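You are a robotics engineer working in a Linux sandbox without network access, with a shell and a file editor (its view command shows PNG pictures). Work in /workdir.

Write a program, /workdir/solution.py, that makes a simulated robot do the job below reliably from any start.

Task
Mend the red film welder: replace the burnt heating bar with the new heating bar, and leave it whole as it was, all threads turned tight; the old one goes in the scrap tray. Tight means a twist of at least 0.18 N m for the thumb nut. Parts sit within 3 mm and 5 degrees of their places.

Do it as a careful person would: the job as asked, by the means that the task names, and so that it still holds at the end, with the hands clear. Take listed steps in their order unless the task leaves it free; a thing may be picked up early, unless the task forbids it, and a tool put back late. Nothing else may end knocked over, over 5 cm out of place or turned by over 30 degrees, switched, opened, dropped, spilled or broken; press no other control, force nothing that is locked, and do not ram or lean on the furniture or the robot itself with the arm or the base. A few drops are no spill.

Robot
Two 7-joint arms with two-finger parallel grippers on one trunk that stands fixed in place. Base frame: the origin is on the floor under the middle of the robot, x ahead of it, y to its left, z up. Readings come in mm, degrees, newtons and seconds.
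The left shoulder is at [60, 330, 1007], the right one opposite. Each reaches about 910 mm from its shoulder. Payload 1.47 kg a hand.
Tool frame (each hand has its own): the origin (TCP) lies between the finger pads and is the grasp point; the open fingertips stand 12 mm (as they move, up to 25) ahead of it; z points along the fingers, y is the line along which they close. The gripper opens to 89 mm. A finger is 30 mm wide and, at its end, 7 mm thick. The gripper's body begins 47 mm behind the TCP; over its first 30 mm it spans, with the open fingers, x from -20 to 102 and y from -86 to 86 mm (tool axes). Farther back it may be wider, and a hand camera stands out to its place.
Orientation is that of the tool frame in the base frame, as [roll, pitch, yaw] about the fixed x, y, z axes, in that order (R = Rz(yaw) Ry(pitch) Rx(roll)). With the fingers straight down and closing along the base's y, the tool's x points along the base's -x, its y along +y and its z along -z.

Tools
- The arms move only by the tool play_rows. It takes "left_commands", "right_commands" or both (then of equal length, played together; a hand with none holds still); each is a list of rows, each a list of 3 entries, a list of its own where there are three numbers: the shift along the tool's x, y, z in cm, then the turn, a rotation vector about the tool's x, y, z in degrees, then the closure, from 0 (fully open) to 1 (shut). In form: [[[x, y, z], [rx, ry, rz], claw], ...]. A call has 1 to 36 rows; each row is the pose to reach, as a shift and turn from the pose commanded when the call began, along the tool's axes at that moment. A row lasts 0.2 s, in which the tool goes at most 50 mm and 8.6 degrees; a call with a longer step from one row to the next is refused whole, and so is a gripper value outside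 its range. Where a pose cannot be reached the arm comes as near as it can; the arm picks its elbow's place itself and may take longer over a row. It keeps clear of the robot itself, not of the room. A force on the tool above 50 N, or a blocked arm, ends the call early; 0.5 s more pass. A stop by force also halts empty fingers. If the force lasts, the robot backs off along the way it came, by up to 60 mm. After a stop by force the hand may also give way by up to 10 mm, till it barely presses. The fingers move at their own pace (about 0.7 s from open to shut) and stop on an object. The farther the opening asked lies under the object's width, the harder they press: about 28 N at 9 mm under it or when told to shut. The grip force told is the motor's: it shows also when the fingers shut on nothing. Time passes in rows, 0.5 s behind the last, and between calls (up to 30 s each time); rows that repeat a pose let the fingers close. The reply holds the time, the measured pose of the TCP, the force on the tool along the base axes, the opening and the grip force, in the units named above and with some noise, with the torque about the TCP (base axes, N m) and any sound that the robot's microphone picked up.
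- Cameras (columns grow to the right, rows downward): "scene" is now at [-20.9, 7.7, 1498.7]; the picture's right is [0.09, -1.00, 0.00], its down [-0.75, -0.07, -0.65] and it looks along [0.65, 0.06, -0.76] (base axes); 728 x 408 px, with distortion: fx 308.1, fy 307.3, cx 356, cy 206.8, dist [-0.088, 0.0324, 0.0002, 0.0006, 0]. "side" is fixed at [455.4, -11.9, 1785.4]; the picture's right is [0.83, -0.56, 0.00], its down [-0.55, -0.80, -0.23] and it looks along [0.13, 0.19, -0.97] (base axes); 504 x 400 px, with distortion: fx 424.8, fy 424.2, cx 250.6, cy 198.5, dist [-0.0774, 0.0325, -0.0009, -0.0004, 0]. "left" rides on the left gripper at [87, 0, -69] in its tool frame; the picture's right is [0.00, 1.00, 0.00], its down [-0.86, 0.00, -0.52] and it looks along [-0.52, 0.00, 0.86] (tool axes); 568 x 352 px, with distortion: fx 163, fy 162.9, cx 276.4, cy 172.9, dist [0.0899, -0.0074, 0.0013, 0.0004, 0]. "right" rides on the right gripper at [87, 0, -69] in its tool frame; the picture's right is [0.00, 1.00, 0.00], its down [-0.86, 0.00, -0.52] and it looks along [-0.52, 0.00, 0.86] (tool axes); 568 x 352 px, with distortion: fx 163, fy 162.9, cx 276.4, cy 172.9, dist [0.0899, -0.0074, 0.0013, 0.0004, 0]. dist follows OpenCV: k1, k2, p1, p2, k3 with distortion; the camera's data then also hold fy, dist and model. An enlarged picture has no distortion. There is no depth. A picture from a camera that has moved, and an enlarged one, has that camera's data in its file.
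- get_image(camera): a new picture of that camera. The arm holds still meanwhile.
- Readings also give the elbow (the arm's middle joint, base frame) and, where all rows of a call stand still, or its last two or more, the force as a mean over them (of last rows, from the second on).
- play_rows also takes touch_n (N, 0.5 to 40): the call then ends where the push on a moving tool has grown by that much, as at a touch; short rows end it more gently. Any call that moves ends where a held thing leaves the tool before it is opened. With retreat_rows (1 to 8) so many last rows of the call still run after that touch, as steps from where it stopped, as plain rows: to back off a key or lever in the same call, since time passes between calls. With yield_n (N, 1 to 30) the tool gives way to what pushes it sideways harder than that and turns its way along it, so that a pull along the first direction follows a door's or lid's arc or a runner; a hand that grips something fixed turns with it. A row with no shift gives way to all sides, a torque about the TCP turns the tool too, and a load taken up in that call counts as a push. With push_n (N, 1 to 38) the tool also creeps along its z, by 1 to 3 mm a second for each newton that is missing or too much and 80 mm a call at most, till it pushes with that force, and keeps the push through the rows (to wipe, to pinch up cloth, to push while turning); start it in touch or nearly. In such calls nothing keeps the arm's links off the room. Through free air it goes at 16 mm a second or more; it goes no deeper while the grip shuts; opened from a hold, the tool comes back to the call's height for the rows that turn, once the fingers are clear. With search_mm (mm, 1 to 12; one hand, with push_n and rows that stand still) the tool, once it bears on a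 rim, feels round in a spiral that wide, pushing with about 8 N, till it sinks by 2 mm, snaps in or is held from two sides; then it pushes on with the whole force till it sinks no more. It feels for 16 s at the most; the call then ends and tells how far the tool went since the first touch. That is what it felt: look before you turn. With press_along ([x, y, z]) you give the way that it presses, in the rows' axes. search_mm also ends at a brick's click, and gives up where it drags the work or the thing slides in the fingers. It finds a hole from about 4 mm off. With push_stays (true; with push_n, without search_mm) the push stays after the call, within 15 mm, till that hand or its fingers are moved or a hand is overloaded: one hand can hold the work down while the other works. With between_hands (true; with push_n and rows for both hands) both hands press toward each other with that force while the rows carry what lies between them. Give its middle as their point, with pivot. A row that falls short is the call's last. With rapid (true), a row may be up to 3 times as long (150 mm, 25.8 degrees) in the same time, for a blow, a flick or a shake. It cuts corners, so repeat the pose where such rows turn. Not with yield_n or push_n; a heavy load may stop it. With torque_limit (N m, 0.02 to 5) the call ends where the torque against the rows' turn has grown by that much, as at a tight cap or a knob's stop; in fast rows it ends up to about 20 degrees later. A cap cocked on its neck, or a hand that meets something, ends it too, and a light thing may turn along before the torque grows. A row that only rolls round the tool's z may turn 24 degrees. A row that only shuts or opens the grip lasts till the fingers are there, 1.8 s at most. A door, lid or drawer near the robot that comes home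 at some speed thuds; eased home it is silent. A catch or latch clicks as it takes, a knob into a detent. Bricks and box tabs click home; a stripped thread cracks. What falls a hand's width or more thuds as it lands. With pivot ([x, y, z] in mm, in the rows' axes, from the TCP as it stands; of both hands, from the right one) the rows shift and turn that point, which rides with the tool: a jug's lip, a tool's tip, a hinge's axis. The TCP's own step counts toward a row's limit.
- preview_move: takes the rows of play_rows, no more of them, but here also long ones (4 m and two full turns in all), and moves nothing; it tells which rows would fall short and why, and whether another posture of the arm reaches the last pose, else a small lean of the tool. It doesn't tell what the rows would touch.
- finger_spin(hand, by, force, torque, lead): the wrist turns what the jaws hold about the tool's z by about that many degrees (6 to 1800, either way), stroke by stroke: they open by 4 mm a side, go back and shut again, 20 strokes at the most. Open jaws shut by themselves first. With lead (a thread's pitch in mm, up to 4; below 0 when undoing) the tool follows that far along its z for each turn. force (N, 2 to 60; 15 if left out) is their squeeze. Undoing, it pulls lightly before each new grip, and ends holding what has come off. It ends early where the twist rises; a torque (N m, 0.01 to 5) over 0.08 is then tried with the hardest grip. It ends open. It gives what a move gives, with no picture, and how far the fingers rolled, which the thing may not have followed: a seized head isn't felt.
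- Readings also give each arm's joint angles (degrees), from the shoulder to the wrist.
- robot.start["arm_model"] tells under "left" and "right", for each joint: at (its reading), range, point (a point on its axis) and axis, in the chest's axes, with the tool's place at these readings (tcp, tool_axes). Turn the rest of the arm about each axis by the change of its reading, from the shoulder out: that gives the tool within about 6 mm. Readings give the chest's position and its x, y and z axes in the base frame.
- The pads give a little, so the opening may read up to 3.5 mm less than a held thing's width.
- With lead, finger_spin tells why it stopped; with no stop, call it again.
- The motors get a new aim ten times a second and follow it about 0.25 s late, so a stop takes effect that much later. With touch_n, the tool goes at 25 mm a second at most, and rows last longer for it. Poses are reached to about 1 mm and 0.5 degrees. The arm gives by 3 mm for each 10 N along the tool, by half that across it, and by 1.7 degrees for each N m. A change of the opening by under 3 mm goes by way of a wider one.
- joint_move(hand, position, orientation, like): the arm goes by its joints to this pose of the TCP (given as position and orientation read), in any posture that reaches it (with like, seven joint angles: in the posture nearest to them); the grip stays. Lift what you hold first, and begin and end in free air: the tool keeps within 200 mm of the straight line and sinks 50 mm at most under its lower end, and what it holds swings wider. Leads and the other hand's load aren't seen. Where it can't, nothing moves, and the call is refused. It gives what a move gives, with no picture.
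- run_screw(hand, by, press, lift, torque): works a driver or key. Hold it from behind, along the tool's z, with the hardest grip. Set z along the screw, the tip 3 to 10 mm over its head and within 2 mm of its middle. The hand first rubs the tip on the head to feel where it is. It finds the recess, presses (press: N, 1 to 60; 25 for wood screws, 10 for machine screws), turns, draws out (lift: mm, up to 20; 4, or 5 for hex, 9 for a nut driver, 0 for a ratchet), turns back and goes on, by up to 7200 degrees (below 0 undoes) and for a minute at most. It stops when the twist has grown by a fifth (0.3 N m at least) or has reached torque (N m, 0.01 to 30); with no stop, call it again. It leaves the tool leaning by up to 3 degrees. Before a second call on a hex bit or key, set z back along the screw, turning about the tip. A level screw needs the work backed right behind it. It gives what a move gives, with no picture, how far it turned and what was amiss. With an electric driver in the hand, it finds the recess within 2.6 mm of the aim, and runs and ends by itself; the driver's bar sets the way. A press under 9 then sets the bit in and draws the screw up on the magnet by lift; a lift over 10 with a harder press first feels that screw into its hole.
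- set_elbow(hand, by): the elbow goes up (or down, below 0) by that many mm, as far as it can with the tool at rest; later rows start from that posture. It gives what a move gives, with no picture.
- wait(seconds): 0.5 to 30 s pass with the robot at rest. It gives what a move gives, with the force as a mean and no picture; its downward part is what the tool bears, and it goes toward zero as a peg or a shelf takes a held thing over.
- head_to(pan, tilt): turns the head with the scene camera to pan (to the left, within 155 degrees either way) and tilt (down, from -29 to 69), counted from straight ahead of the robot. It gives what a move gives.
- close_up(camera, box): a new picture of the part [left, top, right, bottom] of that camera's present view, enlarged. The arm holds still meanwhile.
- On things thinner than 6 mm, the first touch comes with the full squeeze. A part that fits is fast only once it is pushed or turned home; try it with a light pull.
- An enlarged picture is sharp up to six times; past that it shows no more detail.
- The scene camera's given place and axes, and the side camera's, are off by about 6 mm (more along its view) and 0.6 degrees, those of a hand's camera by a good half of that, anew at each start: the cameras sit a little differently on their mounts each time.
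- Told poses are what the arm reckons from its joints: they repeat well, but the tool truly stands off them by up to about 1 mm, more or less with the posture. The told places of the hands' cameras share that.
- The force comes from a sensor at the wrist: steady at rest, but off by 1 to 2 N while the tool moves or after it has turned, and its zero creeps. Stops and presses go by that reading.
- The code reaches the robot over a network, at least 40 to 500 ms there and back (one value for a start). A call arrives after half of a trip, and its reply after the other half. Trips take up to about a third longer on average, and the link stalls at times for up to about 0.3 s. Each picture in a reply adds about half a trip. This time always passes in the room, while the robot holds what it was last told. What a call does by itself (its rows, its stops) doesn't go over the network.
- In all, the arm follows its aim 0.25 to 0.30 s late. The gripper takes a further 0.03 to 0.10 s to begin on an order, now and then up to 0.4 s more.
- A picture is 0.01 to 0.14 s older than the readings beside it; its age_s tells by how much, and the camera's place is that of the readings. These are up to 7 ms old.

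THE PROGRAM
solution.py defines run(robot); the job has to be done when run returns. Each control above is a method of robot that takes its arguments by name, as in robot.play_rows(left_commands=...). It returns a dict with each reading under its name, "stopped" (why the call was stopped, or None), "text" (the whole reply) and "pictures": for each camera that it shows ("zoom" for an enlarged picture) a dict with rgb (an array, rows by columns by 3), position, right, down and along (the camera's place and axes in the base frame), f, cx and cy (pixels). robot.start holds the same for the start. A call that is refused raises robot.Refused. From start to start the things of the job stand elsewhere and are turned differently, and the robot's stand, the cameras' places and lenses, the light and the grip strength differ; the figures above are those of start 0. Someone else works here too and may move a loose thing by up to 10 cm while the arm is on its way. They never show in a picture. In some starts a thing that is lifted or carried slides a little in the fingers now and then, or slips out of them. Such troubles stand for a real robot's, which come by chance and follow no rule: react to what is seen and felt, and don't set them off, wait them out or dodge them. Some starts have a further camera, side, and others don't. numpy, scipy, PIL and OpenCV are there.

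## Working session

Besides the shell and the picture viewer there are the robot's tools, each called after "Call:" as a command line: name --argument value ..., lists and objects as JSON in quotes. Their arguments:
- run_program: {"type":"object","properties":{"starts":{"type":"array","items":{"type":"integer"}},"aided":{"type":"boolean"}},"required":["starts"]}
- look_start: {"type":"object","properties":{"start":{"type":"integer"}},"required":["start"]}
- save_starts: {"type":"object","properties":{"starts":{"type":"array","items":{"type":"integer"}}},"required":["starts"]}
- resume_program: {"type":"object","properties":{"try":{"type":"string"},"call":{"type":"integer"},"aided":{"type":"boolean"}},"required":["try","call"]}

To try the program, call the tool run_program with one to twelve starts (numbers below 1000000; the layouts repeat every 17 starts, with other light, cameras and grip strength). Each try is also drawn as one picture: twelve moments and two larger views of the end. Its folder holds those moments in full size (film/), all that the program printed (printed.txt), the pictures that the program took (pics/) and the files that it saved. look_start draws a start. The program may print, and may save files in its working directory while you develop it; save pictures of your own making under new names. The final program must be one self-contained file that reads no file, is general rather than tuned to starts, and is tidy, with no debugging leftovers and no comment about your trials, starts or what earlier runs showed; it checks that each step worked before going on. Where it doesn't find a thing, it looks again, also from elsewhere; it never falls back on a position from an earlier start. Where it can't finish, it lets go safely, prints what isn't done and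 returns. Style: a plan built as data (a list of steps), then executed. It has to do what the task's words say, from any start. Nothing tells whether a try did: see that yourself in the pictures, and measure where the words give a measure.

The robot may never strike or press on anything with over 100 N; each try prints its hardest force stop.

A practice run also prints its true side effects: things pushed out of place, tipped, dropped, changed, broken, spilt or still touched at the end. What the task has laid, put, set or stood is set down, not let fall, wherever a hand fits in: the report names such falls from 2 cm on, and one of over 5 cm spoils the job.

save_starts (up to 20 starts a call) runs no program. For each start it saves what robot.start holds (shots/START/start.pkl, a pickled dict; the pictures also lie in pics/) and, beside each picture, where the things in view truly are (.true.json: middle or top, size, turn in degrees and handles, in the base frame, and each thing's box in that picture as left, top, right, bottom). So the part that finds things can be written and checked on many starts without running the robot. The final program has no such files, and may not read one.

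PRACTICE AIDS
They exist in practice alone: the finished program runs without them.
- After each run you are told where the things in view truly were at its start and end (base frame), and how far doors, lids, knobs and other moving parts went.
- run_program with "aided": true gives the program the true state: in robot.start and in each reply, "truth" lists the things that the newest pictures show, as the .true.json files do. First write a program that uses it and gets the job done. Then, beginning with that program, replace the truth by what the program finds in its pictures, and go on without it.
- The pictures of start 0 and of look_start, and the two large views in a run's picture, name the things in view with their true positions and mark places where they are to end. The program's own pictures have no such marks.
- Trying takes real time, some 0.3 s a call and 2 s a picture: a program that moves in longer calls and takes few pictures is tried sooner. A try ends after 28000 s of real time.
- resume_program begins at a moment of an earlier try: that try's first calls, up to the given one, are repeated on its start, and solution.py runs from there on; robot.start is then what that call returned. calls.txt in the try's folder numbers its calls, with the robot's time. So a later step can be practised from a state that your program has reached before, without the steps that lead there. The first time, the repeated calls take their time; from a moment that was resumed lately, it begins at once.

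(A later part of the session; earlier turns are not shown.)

```bash
cd /workdir; cat dev/p0_head.py dev/p1_hand.py
```

```text
"""Mend the film welder: take off nuts and cover, swap the heating bar, put everything back.

Units are mm, degrees and newtons, in the robot's base frame. A tool pose is the array
[x, y, z, heading, lean, roll]: at lean = roll = 0 the fingers point straight down and the hand's
camera stands out toward the heading. Lean turns the tool about the line along which it closes.
"""
import contextlib
import itertools
import math
from dataclasses import dataclass, replace

import cv2
import numpy as np
from scipy import ndimage, optimize, sparse
from scipy.sparse import csgraph
from scipy.spatial.transform import Rotation

UP = np.array([0.0, 0.0, 1.0])
FLAT = np.array([1.0, 1.0, 0.0])


class Trouble(Exception):
    """A step did not work out."""


class NoView(Trouble):
    """A hand cannot bring its camera to where it would see a thing."""


# ---------------------------------------------------------------- geometry

def unit(angle):
    return np.array([math.cos(math.radians(angle)), math.sin(math.radians(angle)), 0.0])


def bearing(vector):
    return math.degrees(math.atan2(vector[1], vector[0]))


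def wrap(angle, period=360.0):
    return (angle + period / 2) % period - period / 2


def flat_distance(a, b):
    return math.hypot(a[0] - b[0], a[1] - b[1])


def yaw_matrix(angle):
    return np.column_stack([unit(angle), unit(angle + 90), UP])


def axes_of(poses):
    """The tool's axes (as columns) at one pose or at many."""
    angles = np.asarray(poses)[..., 3:6]
    return Rotation.from_euler('ZYX', angles * [1, -1, 1] + [0, 0, 180], degrees=True).as_matrix()


def pose_from(position, axes, near_heading):
    """The pose for a position and axes, or the poses for many."""
    heading, lean, roll = Rotation.from_matrix(axes).as_euler('ZYX', degrees=True).T
    angles = np.stack([near_heading + wrap(heading - near_heading), -lean, wrap(roll - 180)], axis=-1)
    return np.concatenate([position, angles], axis=-1)


def pose_with(point_in_tool, place, heading, lean=0.0, roll=0.0):
    """The pose of this orientation that brings a point of the tool to a place."""
    pose = np.array([0.0, 0.0, 0.0, heading, lean, roll])
    pose[:3] = place - axes_of(pose) @ point_in_tool
    return pose


def raised(pose, by):
    return pose + np.array([0, 0, by, 0, 0, 0])


def at_height(pose, z):
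    return raised(pose, z - pose[2])


def between(start, end, step, turn):
    """Poses on the line from start (left out) to end, at most step mm and turn degrees apart."""
    change = end - start
    count = max(1, math.ceil(max(np.linalg.norm(change[:3]) / step, np.linalg.norm(change[3:]) / turn) - 1e-6))
    return [start + change * k / count for k in range(1, count + 1)]


@dataclass
class Fit:
    """Where a thing is, and how well the picture agreed (support) on how much of it (seen)."""
    position: np.ndarray
    axes: np.ndarray
    support: float = 0.0
    seen: float = 0.0

    @property
    def yaw(self):
        return bearing(self.axes[:, 0])

    @property
    def tilt(self):
        return math.degrees(math.acos(min(1.0, abs(self.axes[2, 2]))))

    def place(self, points):
        return self.position + np.asarray(points, float) @ self.axes.T

    def local(self, points):
        return (points - self.position) @ self.axes

    def moved(self, by):
        """Shifted along (mm) and turned about (degrees) its own axes."""
        return Fit(self.place(by[:3]), self.axes @ Rotation.from_rotvec(by[3:], degrees=True).as_matrix())

    def on(self, frame):
        return Fit(frame.place(self.position), frame.axes @ self.axes)

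    def within(self, frame):
        return Fit(frame.local(self.position), frame.axes.T @ self.axes)


ORIGIN = Fit(np.zeros(3), np.eye(3))


def level(place, yaw, z=0.0):
    return Fit(np.array([place[0], place[1], z], float), yaw_matrix(yaw))


def frame_of(pose):
    return Fit(pose[:3], axes_of(pose))


@dataclass
class Box:
    centre: np.ndarray
    axes: np.ndarray
    half: np.ndarray

    def on(self, frame):
        """This box, which is given in a frame, in the base frame."""
        return Box(frame.place(self.centre), frame.axes @ self.axes, self.half)

    @property
    def top(self):
        return self.centre[2] + np.abs(self.axes[2]) @ self.half

    def corners(self, scale=1.0):
        return self.centre + (np.array(list(itertools.product((-scale, scale), repeat=3))) * self.half) @ self.axes.T

    def distance(self, points):
        outside = np.abs((points - self.centre) @ self.axes) - self.half
        return np.linalg.norm(np.maximum(outside, 0), axis=-1) + np.minimum(outside.max(axis=-1), 0)


def block(length, width, bottom, top, x=0.0, y=0.0):
    return Box(np.array([x, y, (bottom + top) / 2]), np.eye(3), np.array([length, width, top - bottom]) / 2)


# ---------------------------------------------------------------- the arms

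FULL_GAP = 89.0
TIP = 25.0
FINGER_HALF_WIDTH = 15.0
NO_LOAD = np.zeros((0, 4))
ROWS_PER_CALL = 36
WRIST_TURN = 140.0
FAR = 60.0


def closure(gap):
    return float(np.clip(1 - gap / FULL_GAP, 0, 1))


class Hand:
    """One arm: its readings, its reach, its bulk and its moves."""

    def __init__(self, robot, name):
        self.robot, self.name = robot, name
        self.side = 1 if name == 'left' else -1
        self._measure_links(robot.start)
        turned = self.side * robot.start[name + '_joint angles'][6]
        self.pose = np.array([0, 0, 0, turned + self.azimuth(robot.start[name + '_position']), 0, 0])
        self.mounts, self.offset = [], np.zeros(3)
        self.read(robot.start)
        self.aim = self.pose.copy()
        self.opening = self.gap
        self.rest = np.array([300.0, 480.0 * self.side, 1060.0, -90.0 * self.side, 0.0, 0.0])
        self.held, self.hold = None, None
        self.lens = robot.get_image(camera=name)['pictures'][name]
        self.learn_mount(View(self.lens))
        self.camera_fix, self.calibrated = np.zeros(6), False

    def _measure_links(self, start):
        model = start['arm_model'][self.name]
        points, tool_z = np.array(model['point']), np.array(model['tool_axes'][2])
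        self.shoulder = np.array(start['chest position']) + points[1] @ np.array(start['chest axes'])
        self.upper_arm = np.linalg.norm(points[3] - points[1])
        self.forearm = np.linalg.norm(points[5] - points[3])
        wrist = points[5] - np.array(model['tcp'])
        self.wrist_back = -wrist @ tool_z
        self.wrist_aside = np.linalg.norm(wrist + self.wrist_back * tool_z)

    def azimuth(self, places):
        out = np.asarray(places)[..., :2] - self.shoulder[:2]
        return np.degrees(np.arctan2(out[..., 1], out[..., 0]))

    def read(self, reply):
        name = self.name
        axes = Rotation.from_euler('xyz', reply[name + '_orientation'], degrees=True).as_matrix()
        self.told = Fit(np.array(reply[name + '_position']), axes)
        self.pose = pose_from(self.told.position + self.offset, axes, self.pose[3])
        self.gap, self.reply = reply[name + '_finger_gap'], reply

    @property
    def frame(self):
        return frame_of(self.pose)

    @property
    def twist(self):
        """The torque on the tool about the upright, counterclockwise."""
        return self.reply[self.name + '_ft_torque'][2]

    @property
    def load(self):
        return self.held.balls(self.hold) if self.held else NO_LOAD

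    def poses_for(self, holds, fits):
        """The poses that bring a thing, which lies at a hold in the tool's frame, to a fit; for many of either."""
        axes = np.array([fit.axes for fit in fits]) @ np.array([hold.axes.T for hold in holds])
        positions = np.array([fit.position for fit in fits]) - (axes @ np.array([hold.position for hold in holds])[..., None])[..., 0]
        return pose_from(positions, axes, self.azimuth(positions))

    # The hand's camera.

    def learn_mount(self, view):
        """The told places of tool and camera differ by the camera's place on the hand and by a small steady offset."""
        self.mounts.append((self.told.axes, view.told_position - self.told.position, self.told.axes.T @ view.told_axes))
        tools, aparts, turns = zip(*self.mounts)
        rows = np.vstack([np.hstack([tool, np.eye(3)]) for tool in tools] + [0.2 * np.eye(6)[3:]])
        best = np.linalg.lstsq(rows, np.append(aparts, np.zeros(3)), rcond=None)[0]
        self.aim[:3] += best[3:] - self.offset
        self.eye, self.offset = Fit(best[:3], Rotation.from_matrix(turns).mean().as_matrix()), best[3:]

    def view_from(self, frame):
        """The geometry of a picture taken with the tool in this frame."""
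        eye = self.eye.on(frame)
        return View({**self.lens, 'position': eye.position, **dict(zip(('right', 'down', 'along'), eye.axes.T))})

    def mask(self, view, frame, gap, load=True):
        for piece in hand_hulls(gap):
            view.hide(frame.place(piece))
        if load and self.held:
            view.hide(self.held.box.on(self.hold.on(frame)).corners(1.08))
        return view

    def look(self, points=None, at_load=False):
        """A picture; with points, a close-up of them. The arm creeps after a move, so its pose is taken anew."""
        if points is None:
            picture = self.robot.get_image(camera=self.name)['pictures'][self.name]
        else:
            box = self.view_from(self.frame).box_round(points)
            picture = self.robot.close_up(camera=self.name, box=box)['pictures']['zoom']
        view = View(picture, self.camera_fix)
        self.learn_mount(view)
        frame = ORIGIN.within(self.eye).on(Fit(view.told_position, view.told_axes))
        self.pose = pose_from(frame.position, frame.axes, self.pose[3])
        return self.mask(view, frame, self.gap, not at_load)

    def sees(self, poses, points, gap):
        """At which of the poses the camera has all the points in view, past the fingers and their load."""
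        view = self.mask(self.view_from(ORIGIN), ORIGIN, gap)
        view.free = cv2.erode(view.free, np.ones((9, 9)))
        pixels = view.project(np.einsum('nmi,nij->nmj', points - poses[:, None, :3], axes_of(poses)))
        inside = np.all(np.abs(pixels - view.middle) < view.middle * [0.75, 0.85], axis=-1)
        return np.all(inside & view.shows(pixels), axis=1)

    # What the arm can reach and what room it takes.

    def wrists(self, poses):
        along = axes_of(poses)[:, :, 2]
        flange = poses[:, :3] - self.wrist_back * along
        inward = self.shoulder - flange
        inward -= along * np.sum(inward * along, axis=1, keepdims=True)
        return flange + self.wrist_aside * inward / np.linalg.norm(inward, axis=1, keepdims=True)

    def spare_reach(self, poses):
        """How many mm are left to the stretched arm; below 0 where a pose is out of range."""
        poses = np.atleast_2d(poses)
        spare = self.upper_arm + self.forearm - np.linalg.norm(self.wrists(poses) - self.shoulder, axis=1)
        out = np.linalg.norm(poses[:, :2] - self.shoulder[:2], axis=1)
        cramped = (np.abs(poses[:, 3] - self.azimuth(poses)) > WRIST_TURN) | (out < 240) | (poses[:, 0] < 200)
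        return np.where(cramped, -100.0, spare)

    @staticmethod
    def finger_balls(gap):
        y = gap / 2
        return np.array([(x, s * (y + out), z, radius) for s in (-1, 1) for x, out, z, radius in (
            (-10, 4, TIP - 5, 5), (0, 4, TIP - 5, 5), (10, 4, TIP - 5, 5), (-8, 8, 4, 9), (8, 8, 4, 9),
            (0, 14, -18, 17), (0, 28, -45, 18))])

    BODY_BALLS = np.array([(0, -32, -72, 30), (0, 32, -72, 30), (0, 0, -72, 28), (0, -22, -110, 42),
                           (0, 22, -110, 42), (0, 0, -160, 48), (0, 0, -205, 52), (0, 0, -250, 56),
                           (87, 0, -72, 24), (65, 0, -112, 18)], float)

    def balls(self, poses, gap, load):
        """Centres (pose, ball, xyz) and radii of balls that stand for hand, load, wrist and forearm."""
        local = np.vstack([self.finger_balls(gap), self.BODY_BALLS, load])
        centres = poses[:, None, :3] + np.einsum('nij,mj->nmi', axes_of(poses), local[:, :3])
        wrists = self.wrists(poses)
        inward = self.shoulder - wrists
        span = np.linalg.norm(inward, axis=1, keepdims=True)
        cosine = np.clip((self.forearm ** 2 + span ** 2 - self.upper_arm ** 2) / (2 * self.forearm * span), -1, 1)
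        to_elbow = cosine * inward / span + 0.7 * np.sqrt(1 - cosine ** 2) * UP
        arm = wrists[:, None] + np.array([0, 80, 160])[:, None] * to_elbow[:, None]
        return np.concatenate([centres, arm], axis=1), np.append(local[:, 3], [55, 58, 68])

    def clearance(self, poses, boxes, gap=None, load=None):
        poses = np.atleast_2d(poses)
        centres, radii = self.balls(poses, self.gap if gap is None else gap, self.load if load is None else load)
        room = np.full(len(poses), FAR)
        for box in boxes:
            low = (centres[..., 2] - radii).min(axis=0, initial=np.inf) < box.top + FAR
            if low.any():
                room = np.minimum(room, (box.distance(centres[:, low]) - radii[low]).min(axis=1))
        return room

    # Moves.

    def rows(self, poses, gaps):
        start = axes_of(self.aim)
        turns = Rotation.from_matrix(start.T @ axes_of(poses)).as_rotvec(degrees=True)
        shifts = (np.array(poses)[:, :3] - self.aim[:3]) @ start / 10
        return [[shift.tolist(), turn.tolist(), closure(gap)] for shift, turn, gap in zip(shifts, turns, gaps)]

    def took(self, reply, poses, gaps):
        """Take in the reply to some rows, and keep track of the pose that is now commanded."""
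        path = np.array([self.aim] + list(poses))
        turned = self.side * reply[self.name + '_joint angles'][6] + self.azimuth(reply[self.name + '_position'])
        self.pose[3] = np.clip(turned, path[:, 3].min(), path[:, 3].max()) if reply['stopped'] else path[-1, 3]
        self.read(reply)
        self.opening = gaps[-1]
        error = np.abs(self.pose - path[-1])
        self.aim = self.pose.copy() if reply['stopped'] or error.max() > 4 else path[-1].copy()
        return reply['stopped']

    def play(self, poses, gaps=None, **options):
        """Run through the poses, one a row. Returns why the move was stopped, if it was."""
        gaps = [self.opening] * len(poses) if gaps is None else gaps
        for first in range(0, len(poses), ROWS_PER_CALL):
            part = poses[first:first + ROWS_PER_CALL], gaps[first:first + ROWS_PER_CALL]
            reply = self.robot.play_rows(**{self.name + '_commands': self.rows(*part)}, **options)
            if self.took(reply, *part):
                return reply['stopped']
        return None

    def move(self, *waypoints, gap=None, step=45.0, turn=8.3, rest=0, **options):
        poses, last = [], self.aim
        for waypoint in waypoints:
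            poses += between(last, waypoint, step, turn)
            last = waypoint
        poses += [last] * rest
        return self.play(poses, [self.opening if gap is None else gap] * len(poses), **options)

    def set_gap(self, gap, rest=1):
        return self.move(self.aim, gap=gap, rest=rest)

    def glide(self, *waypoints, **options):
        """A move through free air. Where it ends tells more closely which pose is commanded."""
        stopped = self.move(*waypoints, rest=1, **options)
        self.aim = (self.aim + self.pose) / 2
        return stopped

    def settle(self, target, within=0.5):
        """In free air: aim anew until place and heading are those of the target."""
        for _ in range(3):
            if max(flat_distance(self.pose, target), abs(self.pose[3] - target[3])) > within:
                self.glide(target)

    def search(self, within):
        """Press down lightly and feel round until what is held sinks."""
        self.play([self.aim] * 2, push_n=4.0, search_mm=within, press_along=(-UP @ axes_of(self.aim)).tolist())
        self.aim = self.pose.copy()

    def route(self, goal, boxes, height, gap):
        """Waypoints to the goal: straight, or else at the travel height and round whatever stands up that high."""
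        def free(start, end):
            poses = np.array([start] + between(start, end, 12, 6))
            spare, clear = self.spare_reach(poses), self.clearance(poses, boxes, gap)
            return spare.min() >= min(4, spare[0] - 1, spare[-1] - 1) and clear.min() >= min(22, clear[0] - 2, clear[-1] - 2)

        if free(self.aim, goal):
            return [goal]
        first, last = (at_height(pose, max(pose[2], height)) for pose in (self.aim, goal))
        way, rest = [first], [last] if free(first, last) else self.detour(first, last, boxes, gap)
        while rest:
            farthest = next((k for k in range(len(rest) - 1, 0, -1) if free(way[-1], rest[k])), 0)
            way, rest = way + [rest[farthest]], rest[farthest + 1:]
        way = [self.aim] + way + [goal]
        return [end for start, end in zip(way, way[1:]) if np.abs(end - start).max() > 0.01]

    def detour(self, first, last, boxes, gap):
        """The cheapest chain of poses through a lattice that is laid beside the straight line."""
        line, count = np.array([first] + between(first, last, 20, 10)), 22
        aside = np.moveaxis(np.mgrid[-count:count + 1, -count:count + 1], 0, -1) * 22.0
        lattice = line[:, None, None] + np.pad(aside, ((0, 0), (0, 0), (0, 4)))
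        poses, cells = lattice.reshape(-1, 6), np.arange(lattice[..., 0].size).reshape(lattice.shape[:3])
        start, end = cells[0, count, count], cells[-1, count, count]
        spare, room = self.spare_reach(poses), np.zeros(len(poses))
        usable = spare >= min(4, spare[start], spare[end])
        room[usable] = self.clearance(poses[usable], [box for box in boxes if box.top > first[2] - 150], gap)
        usable &= room >= min(12, room[start], room[end])
        padded = np.pad(cells, 1, mode='edge')
        nearby = np.lib.stride_tricks.sliding_window_view(padded, (3, 3, 3)).reshape(-1, 27)
        froms, tos = np.nonzero(usable[:, None] & usable[nearby])
        froms, tos = np.unique(np.column_stack([froms, nearby[froms, tos]]), axis=0).T
        costs = (np.linalg.norm(poses[tos] - poses[froms], axis=1) + 1) * (1 + np.maximum(0, 45 - room[tos]) / 6)
        graph = sparse.csr_matrix((costs, (froms, tos)), shape=(len(poses), len(poses)))
        came_from, chain = csgraph.dijkstra(graph, indices=start, return_predecessors=True)[1], [end]
        while came_from[chain[0]] != start:
            if came_from[chain[0]] < 0:
                raise Trouble(f'the {self.name} hand has no free way')
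            chain.insert(0, came_from[chain[0]])
        return list(poses[chain])
```

```bash
cd /workdir; cat dev/p2_vision.py
```

```text
# ---------------------------------------------------------------- pictures

def tip_depth(gap):
    """How far the fingertips stand ahead of the TCP: they swing on links of 54 mm."""
    return TIP - 54 + math.sqrt(54 ** 2 - (gap / 2 - 9) ** 2)


def hand_hulls(gap):
    """Corner points (tool frame) of the convex pieces of the hand that its own camera sees."""
    tip, y = tip_depth(gap), gap / 2
    pieces = [[(x, s * 55, z) for x in (-22, 22) for s in (-1, 1) for z in (-45, -70)]]
    for s in (-1, 1):
        pieces.append([(x, s * (y + out), tip + z) for x in (-16, 16) for out, z in ((0, 0.5), (8, 0.5), (9, -20), (0, -42))])
        pieces.append([(x, s * (y + out), tip + z) for x in (-14, 14) for out, z in ((4, -16), (16, -16), (28, -36), (4, -45))])
        pieces.append([(x, s * out, z) for x in (-14, 14)
                       for out, z in ((y + 6, tip - 40), (y + 28, tip - 34), (y + 46, -56), (30, -70), (12, -50))])
    return [np.array(piece, float) for piece in pieces]


class View:
    """A picture with its camera's geometry, corrected by a fix (mm and degrees, in the camera's axes)."""

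    def __init__(self, picture, fix=np.zeros(6)):
        self.picture, self.rgb = picture, picture['rgb']
        self.focal = np.array([picture['f'], picture.get('fy', picture['f'])])
        self.middle = np.array([picture['cx'], picture['cy']])
        self.distortion = np.array(picture.get('dist', np.zeros(5)), float)
        self.told_position = np.array(picture['position'], float)
        self.told_axes = np.column_stack([picture['right'], picture['down'], picture['along']])
        self.position, self.axes = self.corrected(fix)
        self.free = np.ones(self.rgb.shape[:2], np.uint8)
        self._tones = None

    def hide(self, corners):
        """Leave out what lies behind a convex thing."""
        local = (corners - self.position) @ self.axes
        pixels = self.pixels(local[:, :2] / np.maximum(local[:, 2:], 5))
        cv2.fillConvexPoly(self.free, cv2.convexHull(np.clip(pixels, -2e4, 2e4).astype(np.int32)), 0)

    def keep(self, corners):
        """Leave out all but a convex thing."""
        free, self.free = self.free, np.ones_like(self.free)
        self.hide(corners)
        self.free = free * (1 - self.free)

    def box_round(self, points):
        """The part of the picture that holds the points, for a close-up."""
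        size = np.array(self.rgb.shape[1::-1])
        pixels = np.clip(self.project(points), 0, size)
        low, high = pixels.min(axis=0), pixels.max(axis=0)
        half = size / 2 * np.clip(((high - low + 4) / size).max(), 1 / 6, 1)
        middle = np.clip((low + high) / 2, half, size - half)
        return [int(value) for value in np.round([*(middle - half), *(middle + half)])]

    def corrected(self, fix):
        return (self.told_position + self.told_axes @ fix[:3],
                self.told_axes @ Rotation.from_rotvec(fix[3:], degrees=True).as_matrix())

    @property
    def tones(self):
        """The picture on a scale on which an edge counts about alike in light and in shade."""
        if self._tones is None:
            self._tones = np.log(cv2.GaussianBlur(self.rgb.astype(np.float32), (0, 0), 0.8) + 40)
        return self._tones

    def pixels(self, slopes):
        x, y = slopes[..., 0], slopes[..., 1]
        k1, k2, p1, p2, k3 = self.distortion
        r2 = np.minimum(x * x + y * y, 6.0)
        radial = 1 + r2 * (k1 + r2 * (k2 + r2 * k3))
        bent = np.stack([x * radial + 2 * p1 * x * y + p2 * (r2 + 2 * x * x),
                         y * radial + p1 * (r2 + 2 * y * y) + 2 * p2 * x * y], axis=-1)
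        return bent * self.focal + self.middle

    def project(self, points, fix=None):
        position, axes = (self.position, self.axes) if fix is None else self.corrected(fix)
        local = (points - position) @ axes
        return np.where(local[..., 2:] > 5, self.pixels(local[..., :2] / np.maximum(local[..., 2:], 5)), -1e4)

    def sample(self, image, pixels):
        pixels = np.asarray(pixels, np.float32)
        grid = pixels if pixels.ndim == 3 else pixels[None]
        values = cv2.remap(image, grid[..., 0], grid[..., 1], cv2.INTER_LINEAR)
        return values if pixels.ndim == 3 else values[0]

    def shows(self, pixels):
        return self.sample(self.free * np.uint8(255), pixels) == 255

    def scale_at(self, point):
        """Pixels for each mm, square to the line of sight."""
        return self.focal[0] / max(20.0, (point - self.position) @ self.axes[:, 2])


class Map:
    """A view redrawn as seen from straight above a level plane (or square to any plane)."""

    def __init__(self, view, centre, half_size, grain, axes=np.eye(3)):
        self.centre, self.grain, self.axes = centre, grain, axes
        count = np.ceil(np.broadcast_to(half_size, 2) / grain).astype(int)
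        self.origin = centre - axes[:, :2] @ (count * grain)
        cells = np.stack(np.meshgrid(np.arange(2 * count[0] + 1), np.arange(2 * count[1] + 1)), axis=-1)
        self.points = self.place(cells)
        pixels = view.project(self.points)
        blur = 0.4 * grain * view.scale_at(centre)
        self.tones = view.sample(cv2.GaussianBlur(view.tones, (0, 0), blur) if blur > 0.6 else view.tones, pixels)
        self.rgb = np.exp(self.tones) - 40
        self.valid = ndimage.binary_erosion(view.shows(pixels), iterations=2, border_value=1)

    def place(self, cells):
        return self.origin + (np.asarray(cells) * self.grain) @ self.axes[:, :2].T

    def near(self, within):
        return np.linalg.norm(self.points - self.centre, axis=-1) <= within

    def mean(self, values, where):
        where = where & self.valid
        return values[where].sum() / max(where.sum(), 1)

    def standing_out(self, colour, size):
        """How much more of a colour (a mix of the tones) each cell has than is usual within so many mm."""
        tone = self.tones @ np.array(colour, np.float32)
        tone = np.where(self.valid, tone - np.median(tone[self.valid]), 0)
        usual = cv2.medianBlur(np.clip(128 + 100 * tone, 0, 255).astype(np.uint8), int(size / self.grain) | 1)
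        return tone - (usual - 128.0) / 100


BINS = 12


def edge_maps(tones, valid, full):
    """For each of BINS directions: how surely an edge square to it runs through each cell (0 to 1)."""
    dx, dy = (cv2.Sobel(tones, cv2.CV_32F, *order, scale=1 / 8) for order in ((1, 0), (0, 1)))
    xx, yy, xy = (dx * dx).sum(-1), (dy * dy).sum(-1), (dx * dy).sum(-1)
    direction = 0.5 * np.arctan2(2 * xy, xx - yy)
    power = np.hypot(xx - yy, 2 * xy)
    strength = power / (power + full ** 2) * valid
    return [(strength * np.cos(direction - math.pi * k / BINS) ** 8).astype(np.float32) for k in range(BINS)]


@dataclass
class Outline:
    """Points on a thing's edges in its own frame, with the edges' directions and weights."""
    points: np.ndarray
    tangents: np.ndarray
    weights: np.ndarray

    def __add__(self, other):
        return Outline(np.vstack([self.points, other.points]), np.vstack([self.tangents, other.tangents]),
                       np.append(self.weights, other.weights))

    @property
    def radius(self):
        return np.linalg.norm(self.points, axis=1).max()

    def on(self, frame):
        return Outline(frame.place(self.points), self.tangents @ frame.axes.T, self.weights)

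    def only(self, chosen):
        return Outline(self.points[chosen], self.tangents[chosen], self.weights[chosen])

    def shown(self, eye):
        """Which points are not hidden from the eye by the thing itself."""
        return np.ones(len(self.points), bool)

    def flattened(self, eye):
        """As it looks from the eye, drawn on its plane z = 0."""
        here, ahead = (eye + (points - eye) * eye[2] / (eye[2] - points[:, 2:])
                       for points in (self.points, self.points + self.tangents))
        return Outline(here, ahead - here, self.weights)


def ring(radius, count, weight=1.0):
    angles = np.arange(count) * 360 / count
    return Outline(np.array([radius * unit(a) for a in angles]),
                   np.array([unit(a + 90) for a in angles]), np.full(count, weight))


def polyline(corners, spacing, weight=1.0):
    corners = np.array([(x, y, 0.0) for x, y in corners])
    points, tangents = [], []
    for a, b in zip(corners, corners[1:]):
        length = np.linalg.norm(b - a)
        count = max(2, round(length / spacing))
        points += [a + (b - a) * (k + 1) / (count + 1) for k in range(count)]
        tangents += [(b - a) / length] * count
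    return Outline(np.array(points), np.array(tangents), np.full(len(points), weight))


def rectangle(length, width, spacing, weight=1.0):
    return polyline(np.array([(1, 1), (-1, 1), (-1, -1), (1, -1), (1, 1)]) * [length / 2, width / 2], spacing, weight)


@dataclass
class Wire(Outline):
    """All the edges of a solid, each with the outward normals of the two faces that meet there."""
    faces: np.ndarray

    def shown(self, eye):
        facing = np.einsum('...j,mkj->...mk', eye, self.faces) > np.einsum('mj,mkj->mk', self.points, self.faces)
        blunt = np.abs(np.sum(self.faces[:, 0] * self.faces[:, 1], axis=1) - 0.75) < 0.2
        return facing.any(axis=-1) & ~(blunt & facing.all(axis=-1))


def prism(corners, height, holes):
    """An upright prism with holes through it. Its frame lies in the top face."""
    corners = np.array([(x, y, 0.0) for x, y in corners])
    sides = np.roll(corners, -1, axis=0) - corners
    normals = np.cross(sides, UP) / np.linalg.norm(sides, axis=1, keepdims=True)
    pieces = [(Outline(corner - np.outer([0.3, 0.7], UP * height), np.array([UP, UP]), np.ones(2)), before, after)
              for corner, before, after in zip(corners, np.roll(normals, 1, axis=0), normals)]
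    for face, plane in ((UP, ORIGIN), (-UP, level((0, 0), 0, -height))):
        pieces += [(hole.on(plane), face, face) for hole in holes]
        pieces += [(polyline([corner[:2], (corner + side)[:2]], np.linalg.norm(side) ** 0.5).on(plane), face, normal)
                   for corner, side, normal in zip(corners, sides, normals)]
    whole = sum((piece for piece, _, _ in pieces[1:]), pieces[0][0])
    faces = [(first, second) for piece, first, second in pieces for _ in piece.points]
    return Wire(whole.points, whole.tangents, whole.weights, np.array(faces))


def match_outline(chart, outline, angles, within, spread, full, count, apart):
    """The best places of a flat outline within so many mm of a map's middle."""
    pad = int(outline.radius / chart.grain) + 2
    edges = [np.pad(cv2.GaussianBlur(edge, (0, 0), spread), pad) for edge in edge_maps(chart.tones, chart.valid, full)]
    rows, columns = chart.valid.shape
    best, best_angle = np.zeros((rows, columns), np.float32), np.zeros((rows, columns), np.float32)
    for angle in angles:
        turn = yaw_matrix(angle)
        offsets = np.round(outline.points @ turn.T / chart.grain).astype(int) + pad
        bins = [round((bearing(t) + 90) * BINS / 180) % BINS for t in outline.tangents @ turn.T]
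        total = np.zeros((rows, columns), np.float32)
        for (x, y, _), k, weight in zip(offsets, bins, outline.weights / outline.weights.sum()):
            total += np.float32(weight) * edges[k][y:y + rows, x:x + columns]
        best_angle[total > best] = angle
        best = np.maximum(best, total)
    best *= chart.near(within)
    found = []
    for _ in range(count):
        row, column = np.unravel_index(best.argmax(), best.shape)
        found.append(Fit(chart.place([column, row]), chart.axes @ yaw_matrix(best_angle[row, column]), best[row, column]))
        cv2.circle(best, (int(column), int(row)), int(apart / chart.grain), 0, -1)
    return found


def find_edges(view, outline, fit, reach):
    """For each visible point of the outline, the strongest edge within reach (mm) across it."""
    points = fit.place(outline.points)
    pixels = view.project(points)
    along = view.project(points + 0.2 * outline.tangents @ fit.axes.T) - pixels
    along /= np.maximum(np.linalg.norm(along, axis=1, keepdims=True), 1e-9)
    across = along[:, ::-1] * [1, -1]
    scales = np.array([view.scale_at(point) for point in points])
    steps = np.linspace(-1, 1, 41)[None] * np.maximum(reach * scales, 1.8)[:, None]
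    line = pixels[:, None] + steps[..., None] * across[:, None]
    rise = 0.0
    for aside in (-1.5, 0.0, 1.5):
        shifted = line + aside * along[:, None]
        rise = rise + (view.sample(view.tones, shifted + 0.7 * across[:, None])
                       - view.sample(view.tones, shifted - 0.7 * across[:, None])) / 3
    strength = np.linalg.norm(rise, axis=-1)
    liked = strength * np.exp(-0.8 * np.linspace(-1, 1, 41) ** 2)
    peaks = (strength[:, 1:-1] >= strength[:, :-2]) & (strength[:, 1:-1] >= strength[:, 2:])
    best = np.argmax(liked[:, 1:-1] * peaks, axis=1) + 1
    index = np.arange(len(points))
    inside = (view.shows(line[:, 0]) | view.shows(line[:, -1])) & outline.shown(fit.local(view.position))
    inside &= view.shows(pixels) & (pixels.min(axis=1) > 4) & ((view.rgb.shape[1::-1] - pixels).min(axis=1) > 5)
    power = strength[index, best] * peaks[index, best - 1]
    return line[index, best], across, scales, inside * power ** 2 / (power ** 2 + 0.04 ** 2), inside


def fit_outline(views, outline, fit, freedom, reaches=(1.5, 0.8, 0.5)):
    """Move an outline onto the edges in the views.

    freedom: how far it may be expected to be off, along (mm) and about (degrees) its own axes.
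    """
    freedom, change = np.maximum(freedom, 1e-3), np.zeros(6)

    def misses(by):
        points = fit.moved(by).place(outline.points)
        return np.concatenate([((view.project(points) - edge[0]) * edge[1]).sum(axis=1) / edge[2]
                               for view, edge in zip(views, edges)])

    for reach in reaches:
        edges = [find_edges(view, outline, fit.moved(change), reach) for view in views]
        sure = np.concatenate([edge[3] for edge in edges])
        weights = np.tile(outline.weights, len(views))
        noise = np.concatenate([np.maximum(0.3 * reach, 0.35 / edge[2]) for edge in edges])
        miss = misses(change)
        slopes = np.column_stack([(misses(change + 0.01 * e) - miss) / 0.01 for e in np.eye(6)])
        step = np.zeros(6)
        for _ in range(8):
            trust = sure * weights / noise ** 2 / (1 + ((miss + slopes @ step) / noise) ** 2) ** 2
            step = -np.linalg.solve(slopes.T @ (slopes * trust[:, None]) + np.diag(freedom ** -2.0),
                                    slopes.T @ (trust * miss) + change / freedom ** 2)
        change = change + step
    result = fit.moved(change)
    inside = np.concatenate([edge[4] for edge in edges])
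    agree = sure * (np.abs(misses(change)) < 1.5 * noise)
    result.support = float((agree * weights).sum() / max((inside * weights).sum(), 1e-6))
    result.seen = float(outline.weights @ np.any([edge[4] for edge in edges], axis=0) / outline.weights.sum())
    return result


class EdgeField:
    """How near the places of a view are to edges of each direction, blurred by so many mm at some spot."""
    UNSEEN = 0.3

    def __init__(self, view, spot, blur):
        self.view, self.shrink = view, min(1.0, 2.5 / blur / view.scale_at(spot))
        tones, free = (cv2.resize(image, None, fx=self.shrink, fy=self.shrink, interpolation=cv2.INTER_AREA)
                       for image in (view.tones, view.free))
        reach = blur * self.shrink * view.scale_at(spot)
        disc = cv2.getStructuringElement(cv2.MORPH_ELLIPSE, (int(reach) | 1,) * 2)
        maps = [cv2.GaussianBlur(cv2.dilate(edge, disc), (0, 0), 0.6 * reach) for edge in edge_maps(tones, free, 0.03)]
        self.maps = np.pad(np.where(free, maps, self.UNSEEN), ((0, 0), (1, 1), (1, 1)), constant_values=self.UNSEEN)

    def agreement(self, wire, positions, axes):
        """For each of many poses: how well the edges that show lie on those of the view."""
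        shown = wire.shown(np.einsum('nj,nji->ni', self.view.position - positions, axes))
        pose, point = np.nonzero(shown)
        points = positions[pose] + np.einsum('nij,nj->ni', axes[pose], wire.points[point])
        pixels = self.view.project(points)
        along = self.view.project(points + np.einsum('nij,nj->ni', axes[pose], wire.tangents[point])) - pixels
        bins = np.round(np.arctan2(along[:, 0], -along[:, 1]) * BINS / math.pi).astype(int) % BINS
        cells = np.clip((pixels + 0.5) * self.shrink + 1, 0, np.array(self.maps.shape[:0:-1]) - 1).astype(int)
        return np.bincount(pose, self.maps[bins, cells[:, 1], cells[:, 0]], len(positions)) / shown.sum(axis=1)


def stirred(positions, axes, steps):
    """Many poses, each shifted along and turned about its own axes."""
    return (positions + np.einsum('...ij,...j->...i', axes, steps[:, :3]),
            axes @ Rotation.from_rotvec(steps[:, 3:], degrees=True).as_matrix())


def search_pose(views, wire, positions, axes, possible=lambda positions, axes: True):
    """From many poses that a solid may have, the one at which its edges lie best on those in the views."""
    random, spot, tries = np.random.default_rng(0), positions.mean(axis=0), 50
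    levers = np.append(np.ones(3), [57.3 / np.linalg.norm(np.cross(wire.points, axis), axis=1).max() for axis in np.eye(3)])

    def merits(positions, axes):
        return sum(field.agreement(wire, positions, axes) for field in fields) * possible(positions, axes)

    for blur, keep in ((3.0, 80), (1.5, 24), (0.8, 8)):
        fields = [EdgeField(view, spot, blur) for view in views]
        best = np.argsort(-merits(positions, axes))[:keep]
        positions, axes = positions[best], axes[best]
        for _ in range(3):
            sizes = np.tile(np.linspace(0, 1.5 * blur, tries), keep)
            steps = random.normal(size=(keep * tries, 6)) * np.outer(sizes, levers) * (random.random((keep * tries, 6)) < 0.6)
            positions, axes = stirred(positions.repeat(tries, axis=0), axes.repeat(tries, axis=0), steps)
            best = merits(positions, axes).reshape(keep, tries).argmax(axis=1) + tries * np.arange(keep)
            positions, axes = positions[best], axes[best]
    fits = [fit_outline(views, wire, Fit(*pose), 2 * levers, (1.0, 0.7, 0.5)) for pose in zip(positions, axes)]
    return max(fits, key=lambda fit: fit.support * min(fit.seen, 0.4))


@dataclass
class Mark:
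    """A small round feature with the edges near it, by which a thing is located closely."""
    outline: Outline
    radius: float
    turns: tuple = (0,)

    def edges(self, eye):
        """The edges that show from the eye."""
        return self.outline

    def find(self, view, guess, within):
        grain, eye = max(0.3, within / 50, 0.8 / view.scale_at(guess.position)), guess.local(view.position)
        edges = self.edges(eye)
        flat = edges.flattened(eye)
        chart = Map(view, guess.position, within + flat.radius + 2, grain, guess.axes)
        fits = [fit_outline([view], edges, place.moved([0, 0, 0, 0, 0, turn]), np.array([4, 4, 3, 0, 0, 10]))
                for place in match_outline(chart, flat, (0,), within, 1.3, 0.03, 4, 2) + [guess] for turn in self.turns]
        return max(fits, key=lambda fit: fit.support * min(fit.seen, 0.7))

    def rim(self, place, more=0.0):
        return np.array([place + (self.radius + more) * unit(angle) for angle in range(0, 360, 60)])


@dataclass
class Stud(Mark):
    """The top of a bare stud. The outline is that of the ground it stands in, which may be firm or loose."""
    thread: float = 0.0
    firm: bool = True
    covers: tuple = ()

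    def edges(self, eye, ground=True):
        toward, slope = unit(bearing(eye)), math.hypot(*eye[:2]) / eye[2]
        aside, rim = np.cross(UP, toward), ring(self.radius, 24)
        sides = np.array([side * self.radius * aside - UP * depth for side in (-1, 1)
                          for depth in np.linspace(2, self.thread, min(8, int(self.thread * slope)))]).reshape(-1, 3)
        edges = (ring(self.radius - 1, 20) + rim.on(level((0, 0), 0, -1.2)).only(rim.points @ toward < 0.1 + 3 * (slope < 0.5))
                 + ring(self.radius, 24, 2.0).on(level((0, 0), 0, -self.thread)).only(rim.points @ toward > 0)
                 + Outline(sides, np.tile(UP, (len(sides), 1)), np.ones(len(sides))))
        if not ground:
            return edges
        points = self.outline.points
        rays = points + np.linspace(0.005, 0.3, 60)[:, None, None] * (eye - points)
        stud = (np.linalg.norm(rays[..., :2], axis=-1) < self.radius + 0.5) & (rays[..., 2] < 0)
        return edges + self.outline.only(~np.any([stud] + [box.distance(rays) < 0.8 for box in self.covers], axis=(0, 1)))

    def find(self, view, guess, within):
        rough = super().find(view, guess, within)
        edges = self.edges(guess.local(view.position), self.firm)
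        fit = fit_outline([view], edges, rough, np.array([0.6, 0.6, 0.6 * self.firm, 0, 0, self.firm]), (0.8, 0.5, 0.4))
        return Fit(fit.position, fit.axes, rough.support, rough.seen)


def ray_miss(view, point, sighted, fix=None):
    """How far (mm, right and down in the picture) a point lies beside the line of sight to another."""
    return (view.project(point, fix) - view.project(sighted)) / view.scale_at(sighted)


def fit_sightings(sightings, guess, freedom):
    """Move a frame so that its points lie where they were seen; sightings are (point, view, place found)."""
    def misses(by):
        return np.concatenate([ray_miss(view, guess.moved(by).place(point), place) for point, view, place in sightings])

    scale = np.maximum(freedom, 1e-3)
    best = optimize.least_squares(lambda x: np.append(misses(x * scale) / 0.2, x), np.zeros(6)).x * scale
    return guess.moved(best), np.abs(misses(best)).max()


def solve_camera(sightings, guess):
    """A camera's correction and a thing's frame that agree with the sightings, and how far each then misses."""
    scale = np.array([3, 3, 3, 0.4, 0.4, 0.4, 30, 30, 0.7, 10])

    def misses(x):
        frame = guess.moved([*x[6:9], 0, 0, x[9]])
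        return np.array([ray_miss(view, frame.place(point), place, x[:6]) for point, view, place in sightings])

    x = optimize.least_squares(lambda x: np.append(misses(x * scale) / 0.15, x), np.zeros(10)).x
    x = optimize.least_squares(lambda x: np.append(np.arcsinh(misses(x * scale) / 0.15), x), x).x * scale
    return x[:6], guess.moved([*x[6:8], 0, 0, 0, x[9]]), np.linalg.norm(misses(x), axis=1)


def tints(rgb):
    """How much redder than green, and greener than blue, colours are; alike in light and shade."""
    tones = np.log(np.maximum(rgb, 0) + 8.0)
    return tones[..., 0] - tones[..., 1], tones[..., 1] - tones[..., 2]


def ramp(values, low, high):
    return np.clip((values - low) / (high - low), 0, 1)


def redness(rgb):
    red, yellow = tints(rgb)
    return ramp(red, 0.42, 0.7) * ramp(red - yellow, -0.25, 0.05)


def yellowness(rgb):
    red, yellow = tints(rgb)
    return ramp(yellow - red, 0.55, 0.95)


def warmth(rgb):
    return ramp(tints(rgb)[0], -0.15, 0.2)


def match_patch(chart, shade, size, angles, margin, within, pair=0.0):
    """Where a rectangle (or a pair side by side) on a map has most of a shade and its margin least."""
    layers = np.dstack([shade * chart.valid, chart.valid]).astype(np.float32)
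    middle = (np.array(shade.shape[::-1]) - 1) / 2
    near = chart.near(within)
    inner, outer = (tuple(2 * round(side / chart.grain / 2) + 1 for side in np.add(size, more)) for more in (0, 2 * margin))
    best = Fit(chart.centre, np.eye(3))
    for angle in angles:
        turn = cv2.getRotationMatrix2D(tuple(middle), float(angle), 1.0)
        turned = cv2.warpAffine(layers, turn, shade.shape[::-1])
        inside, whole = (cv2.boxFilter(turned, -1, box, normalize=False, borderType=cv2.BORDER_CONSTANT)
                         for box in (inner, outer))
        around, area = whole - inside, np.prod(inner)
        score = (inside[..., 0] / (0.7 * inside[..., 1] + 0.3 * area)
                 - around[..., 0] / (0.7 * around[..., 1] + 0.3 * (np.prod(outer) - area)))
        score = near * np.minimum(*(np.roll(score, side * round(pair / 2 / chart.grain), axis=0) for side in (-1, 1)))
        row, column = np.unravel_index(score.argmax(), score.shape)
        if score[row, column] > best.support:
            place = chart.place(cv2.invertAffineTransform(turn) @ [column, row, 1])
            best = Fit(place, yaw_matrix(angle), float(score[row, column]))
    return best


def fit_shape(view, shade, shape, start):
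    """Slide and turn a shape on its plane until it has the shade. Its boxes, drawn in order, come with weights."""
    gain = ((2 * shade - 1) * view.free).astype(np.float32)

    def drawn(by):
        fit, image = Fit(start.position + [by[0], by[1], 0], yaw_matrix(start.yaw + by[2])), np.zeros_like(view.free)
        for box, weight in shape:
            pixels = view.project(box.on(fit).corners())
            if np.abs(pixels).max() < 5000:
                cv2.fillConvexPoly(image, cv2.convexHull(np.round(pixels * 16).astype(np.int32)), 255 * weight, cv2.LINE_AA, 4)
        return fit, image

    change = np.zeros(3)
    for size in (1.0, 1.0, 0.3):
        simplex = change + size * np.vstack([np.zeros(3), np.diag([20.0, 20.0, 5.0])])
        change = optimize.minimize(lambda by: -float(np.vdot(drawn(by)[1], gain)), change, method='Nelder-Mead',
                                   options=dict(initial_simplex=simplex, xatol=0.3, fatol=np.inf, maxfev=150)).x
    fit, image = drawn(change)
    visible = image * view.free / 255
    fit.support = float((visible * shade).sum() / (visible.sum() + 30))
    fit.seen = float(view.shows(view.project(np.vstack([box.on(fit).corners(0.7) for box, weight in shape if weight == 1]))).mean())
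    return fit
```

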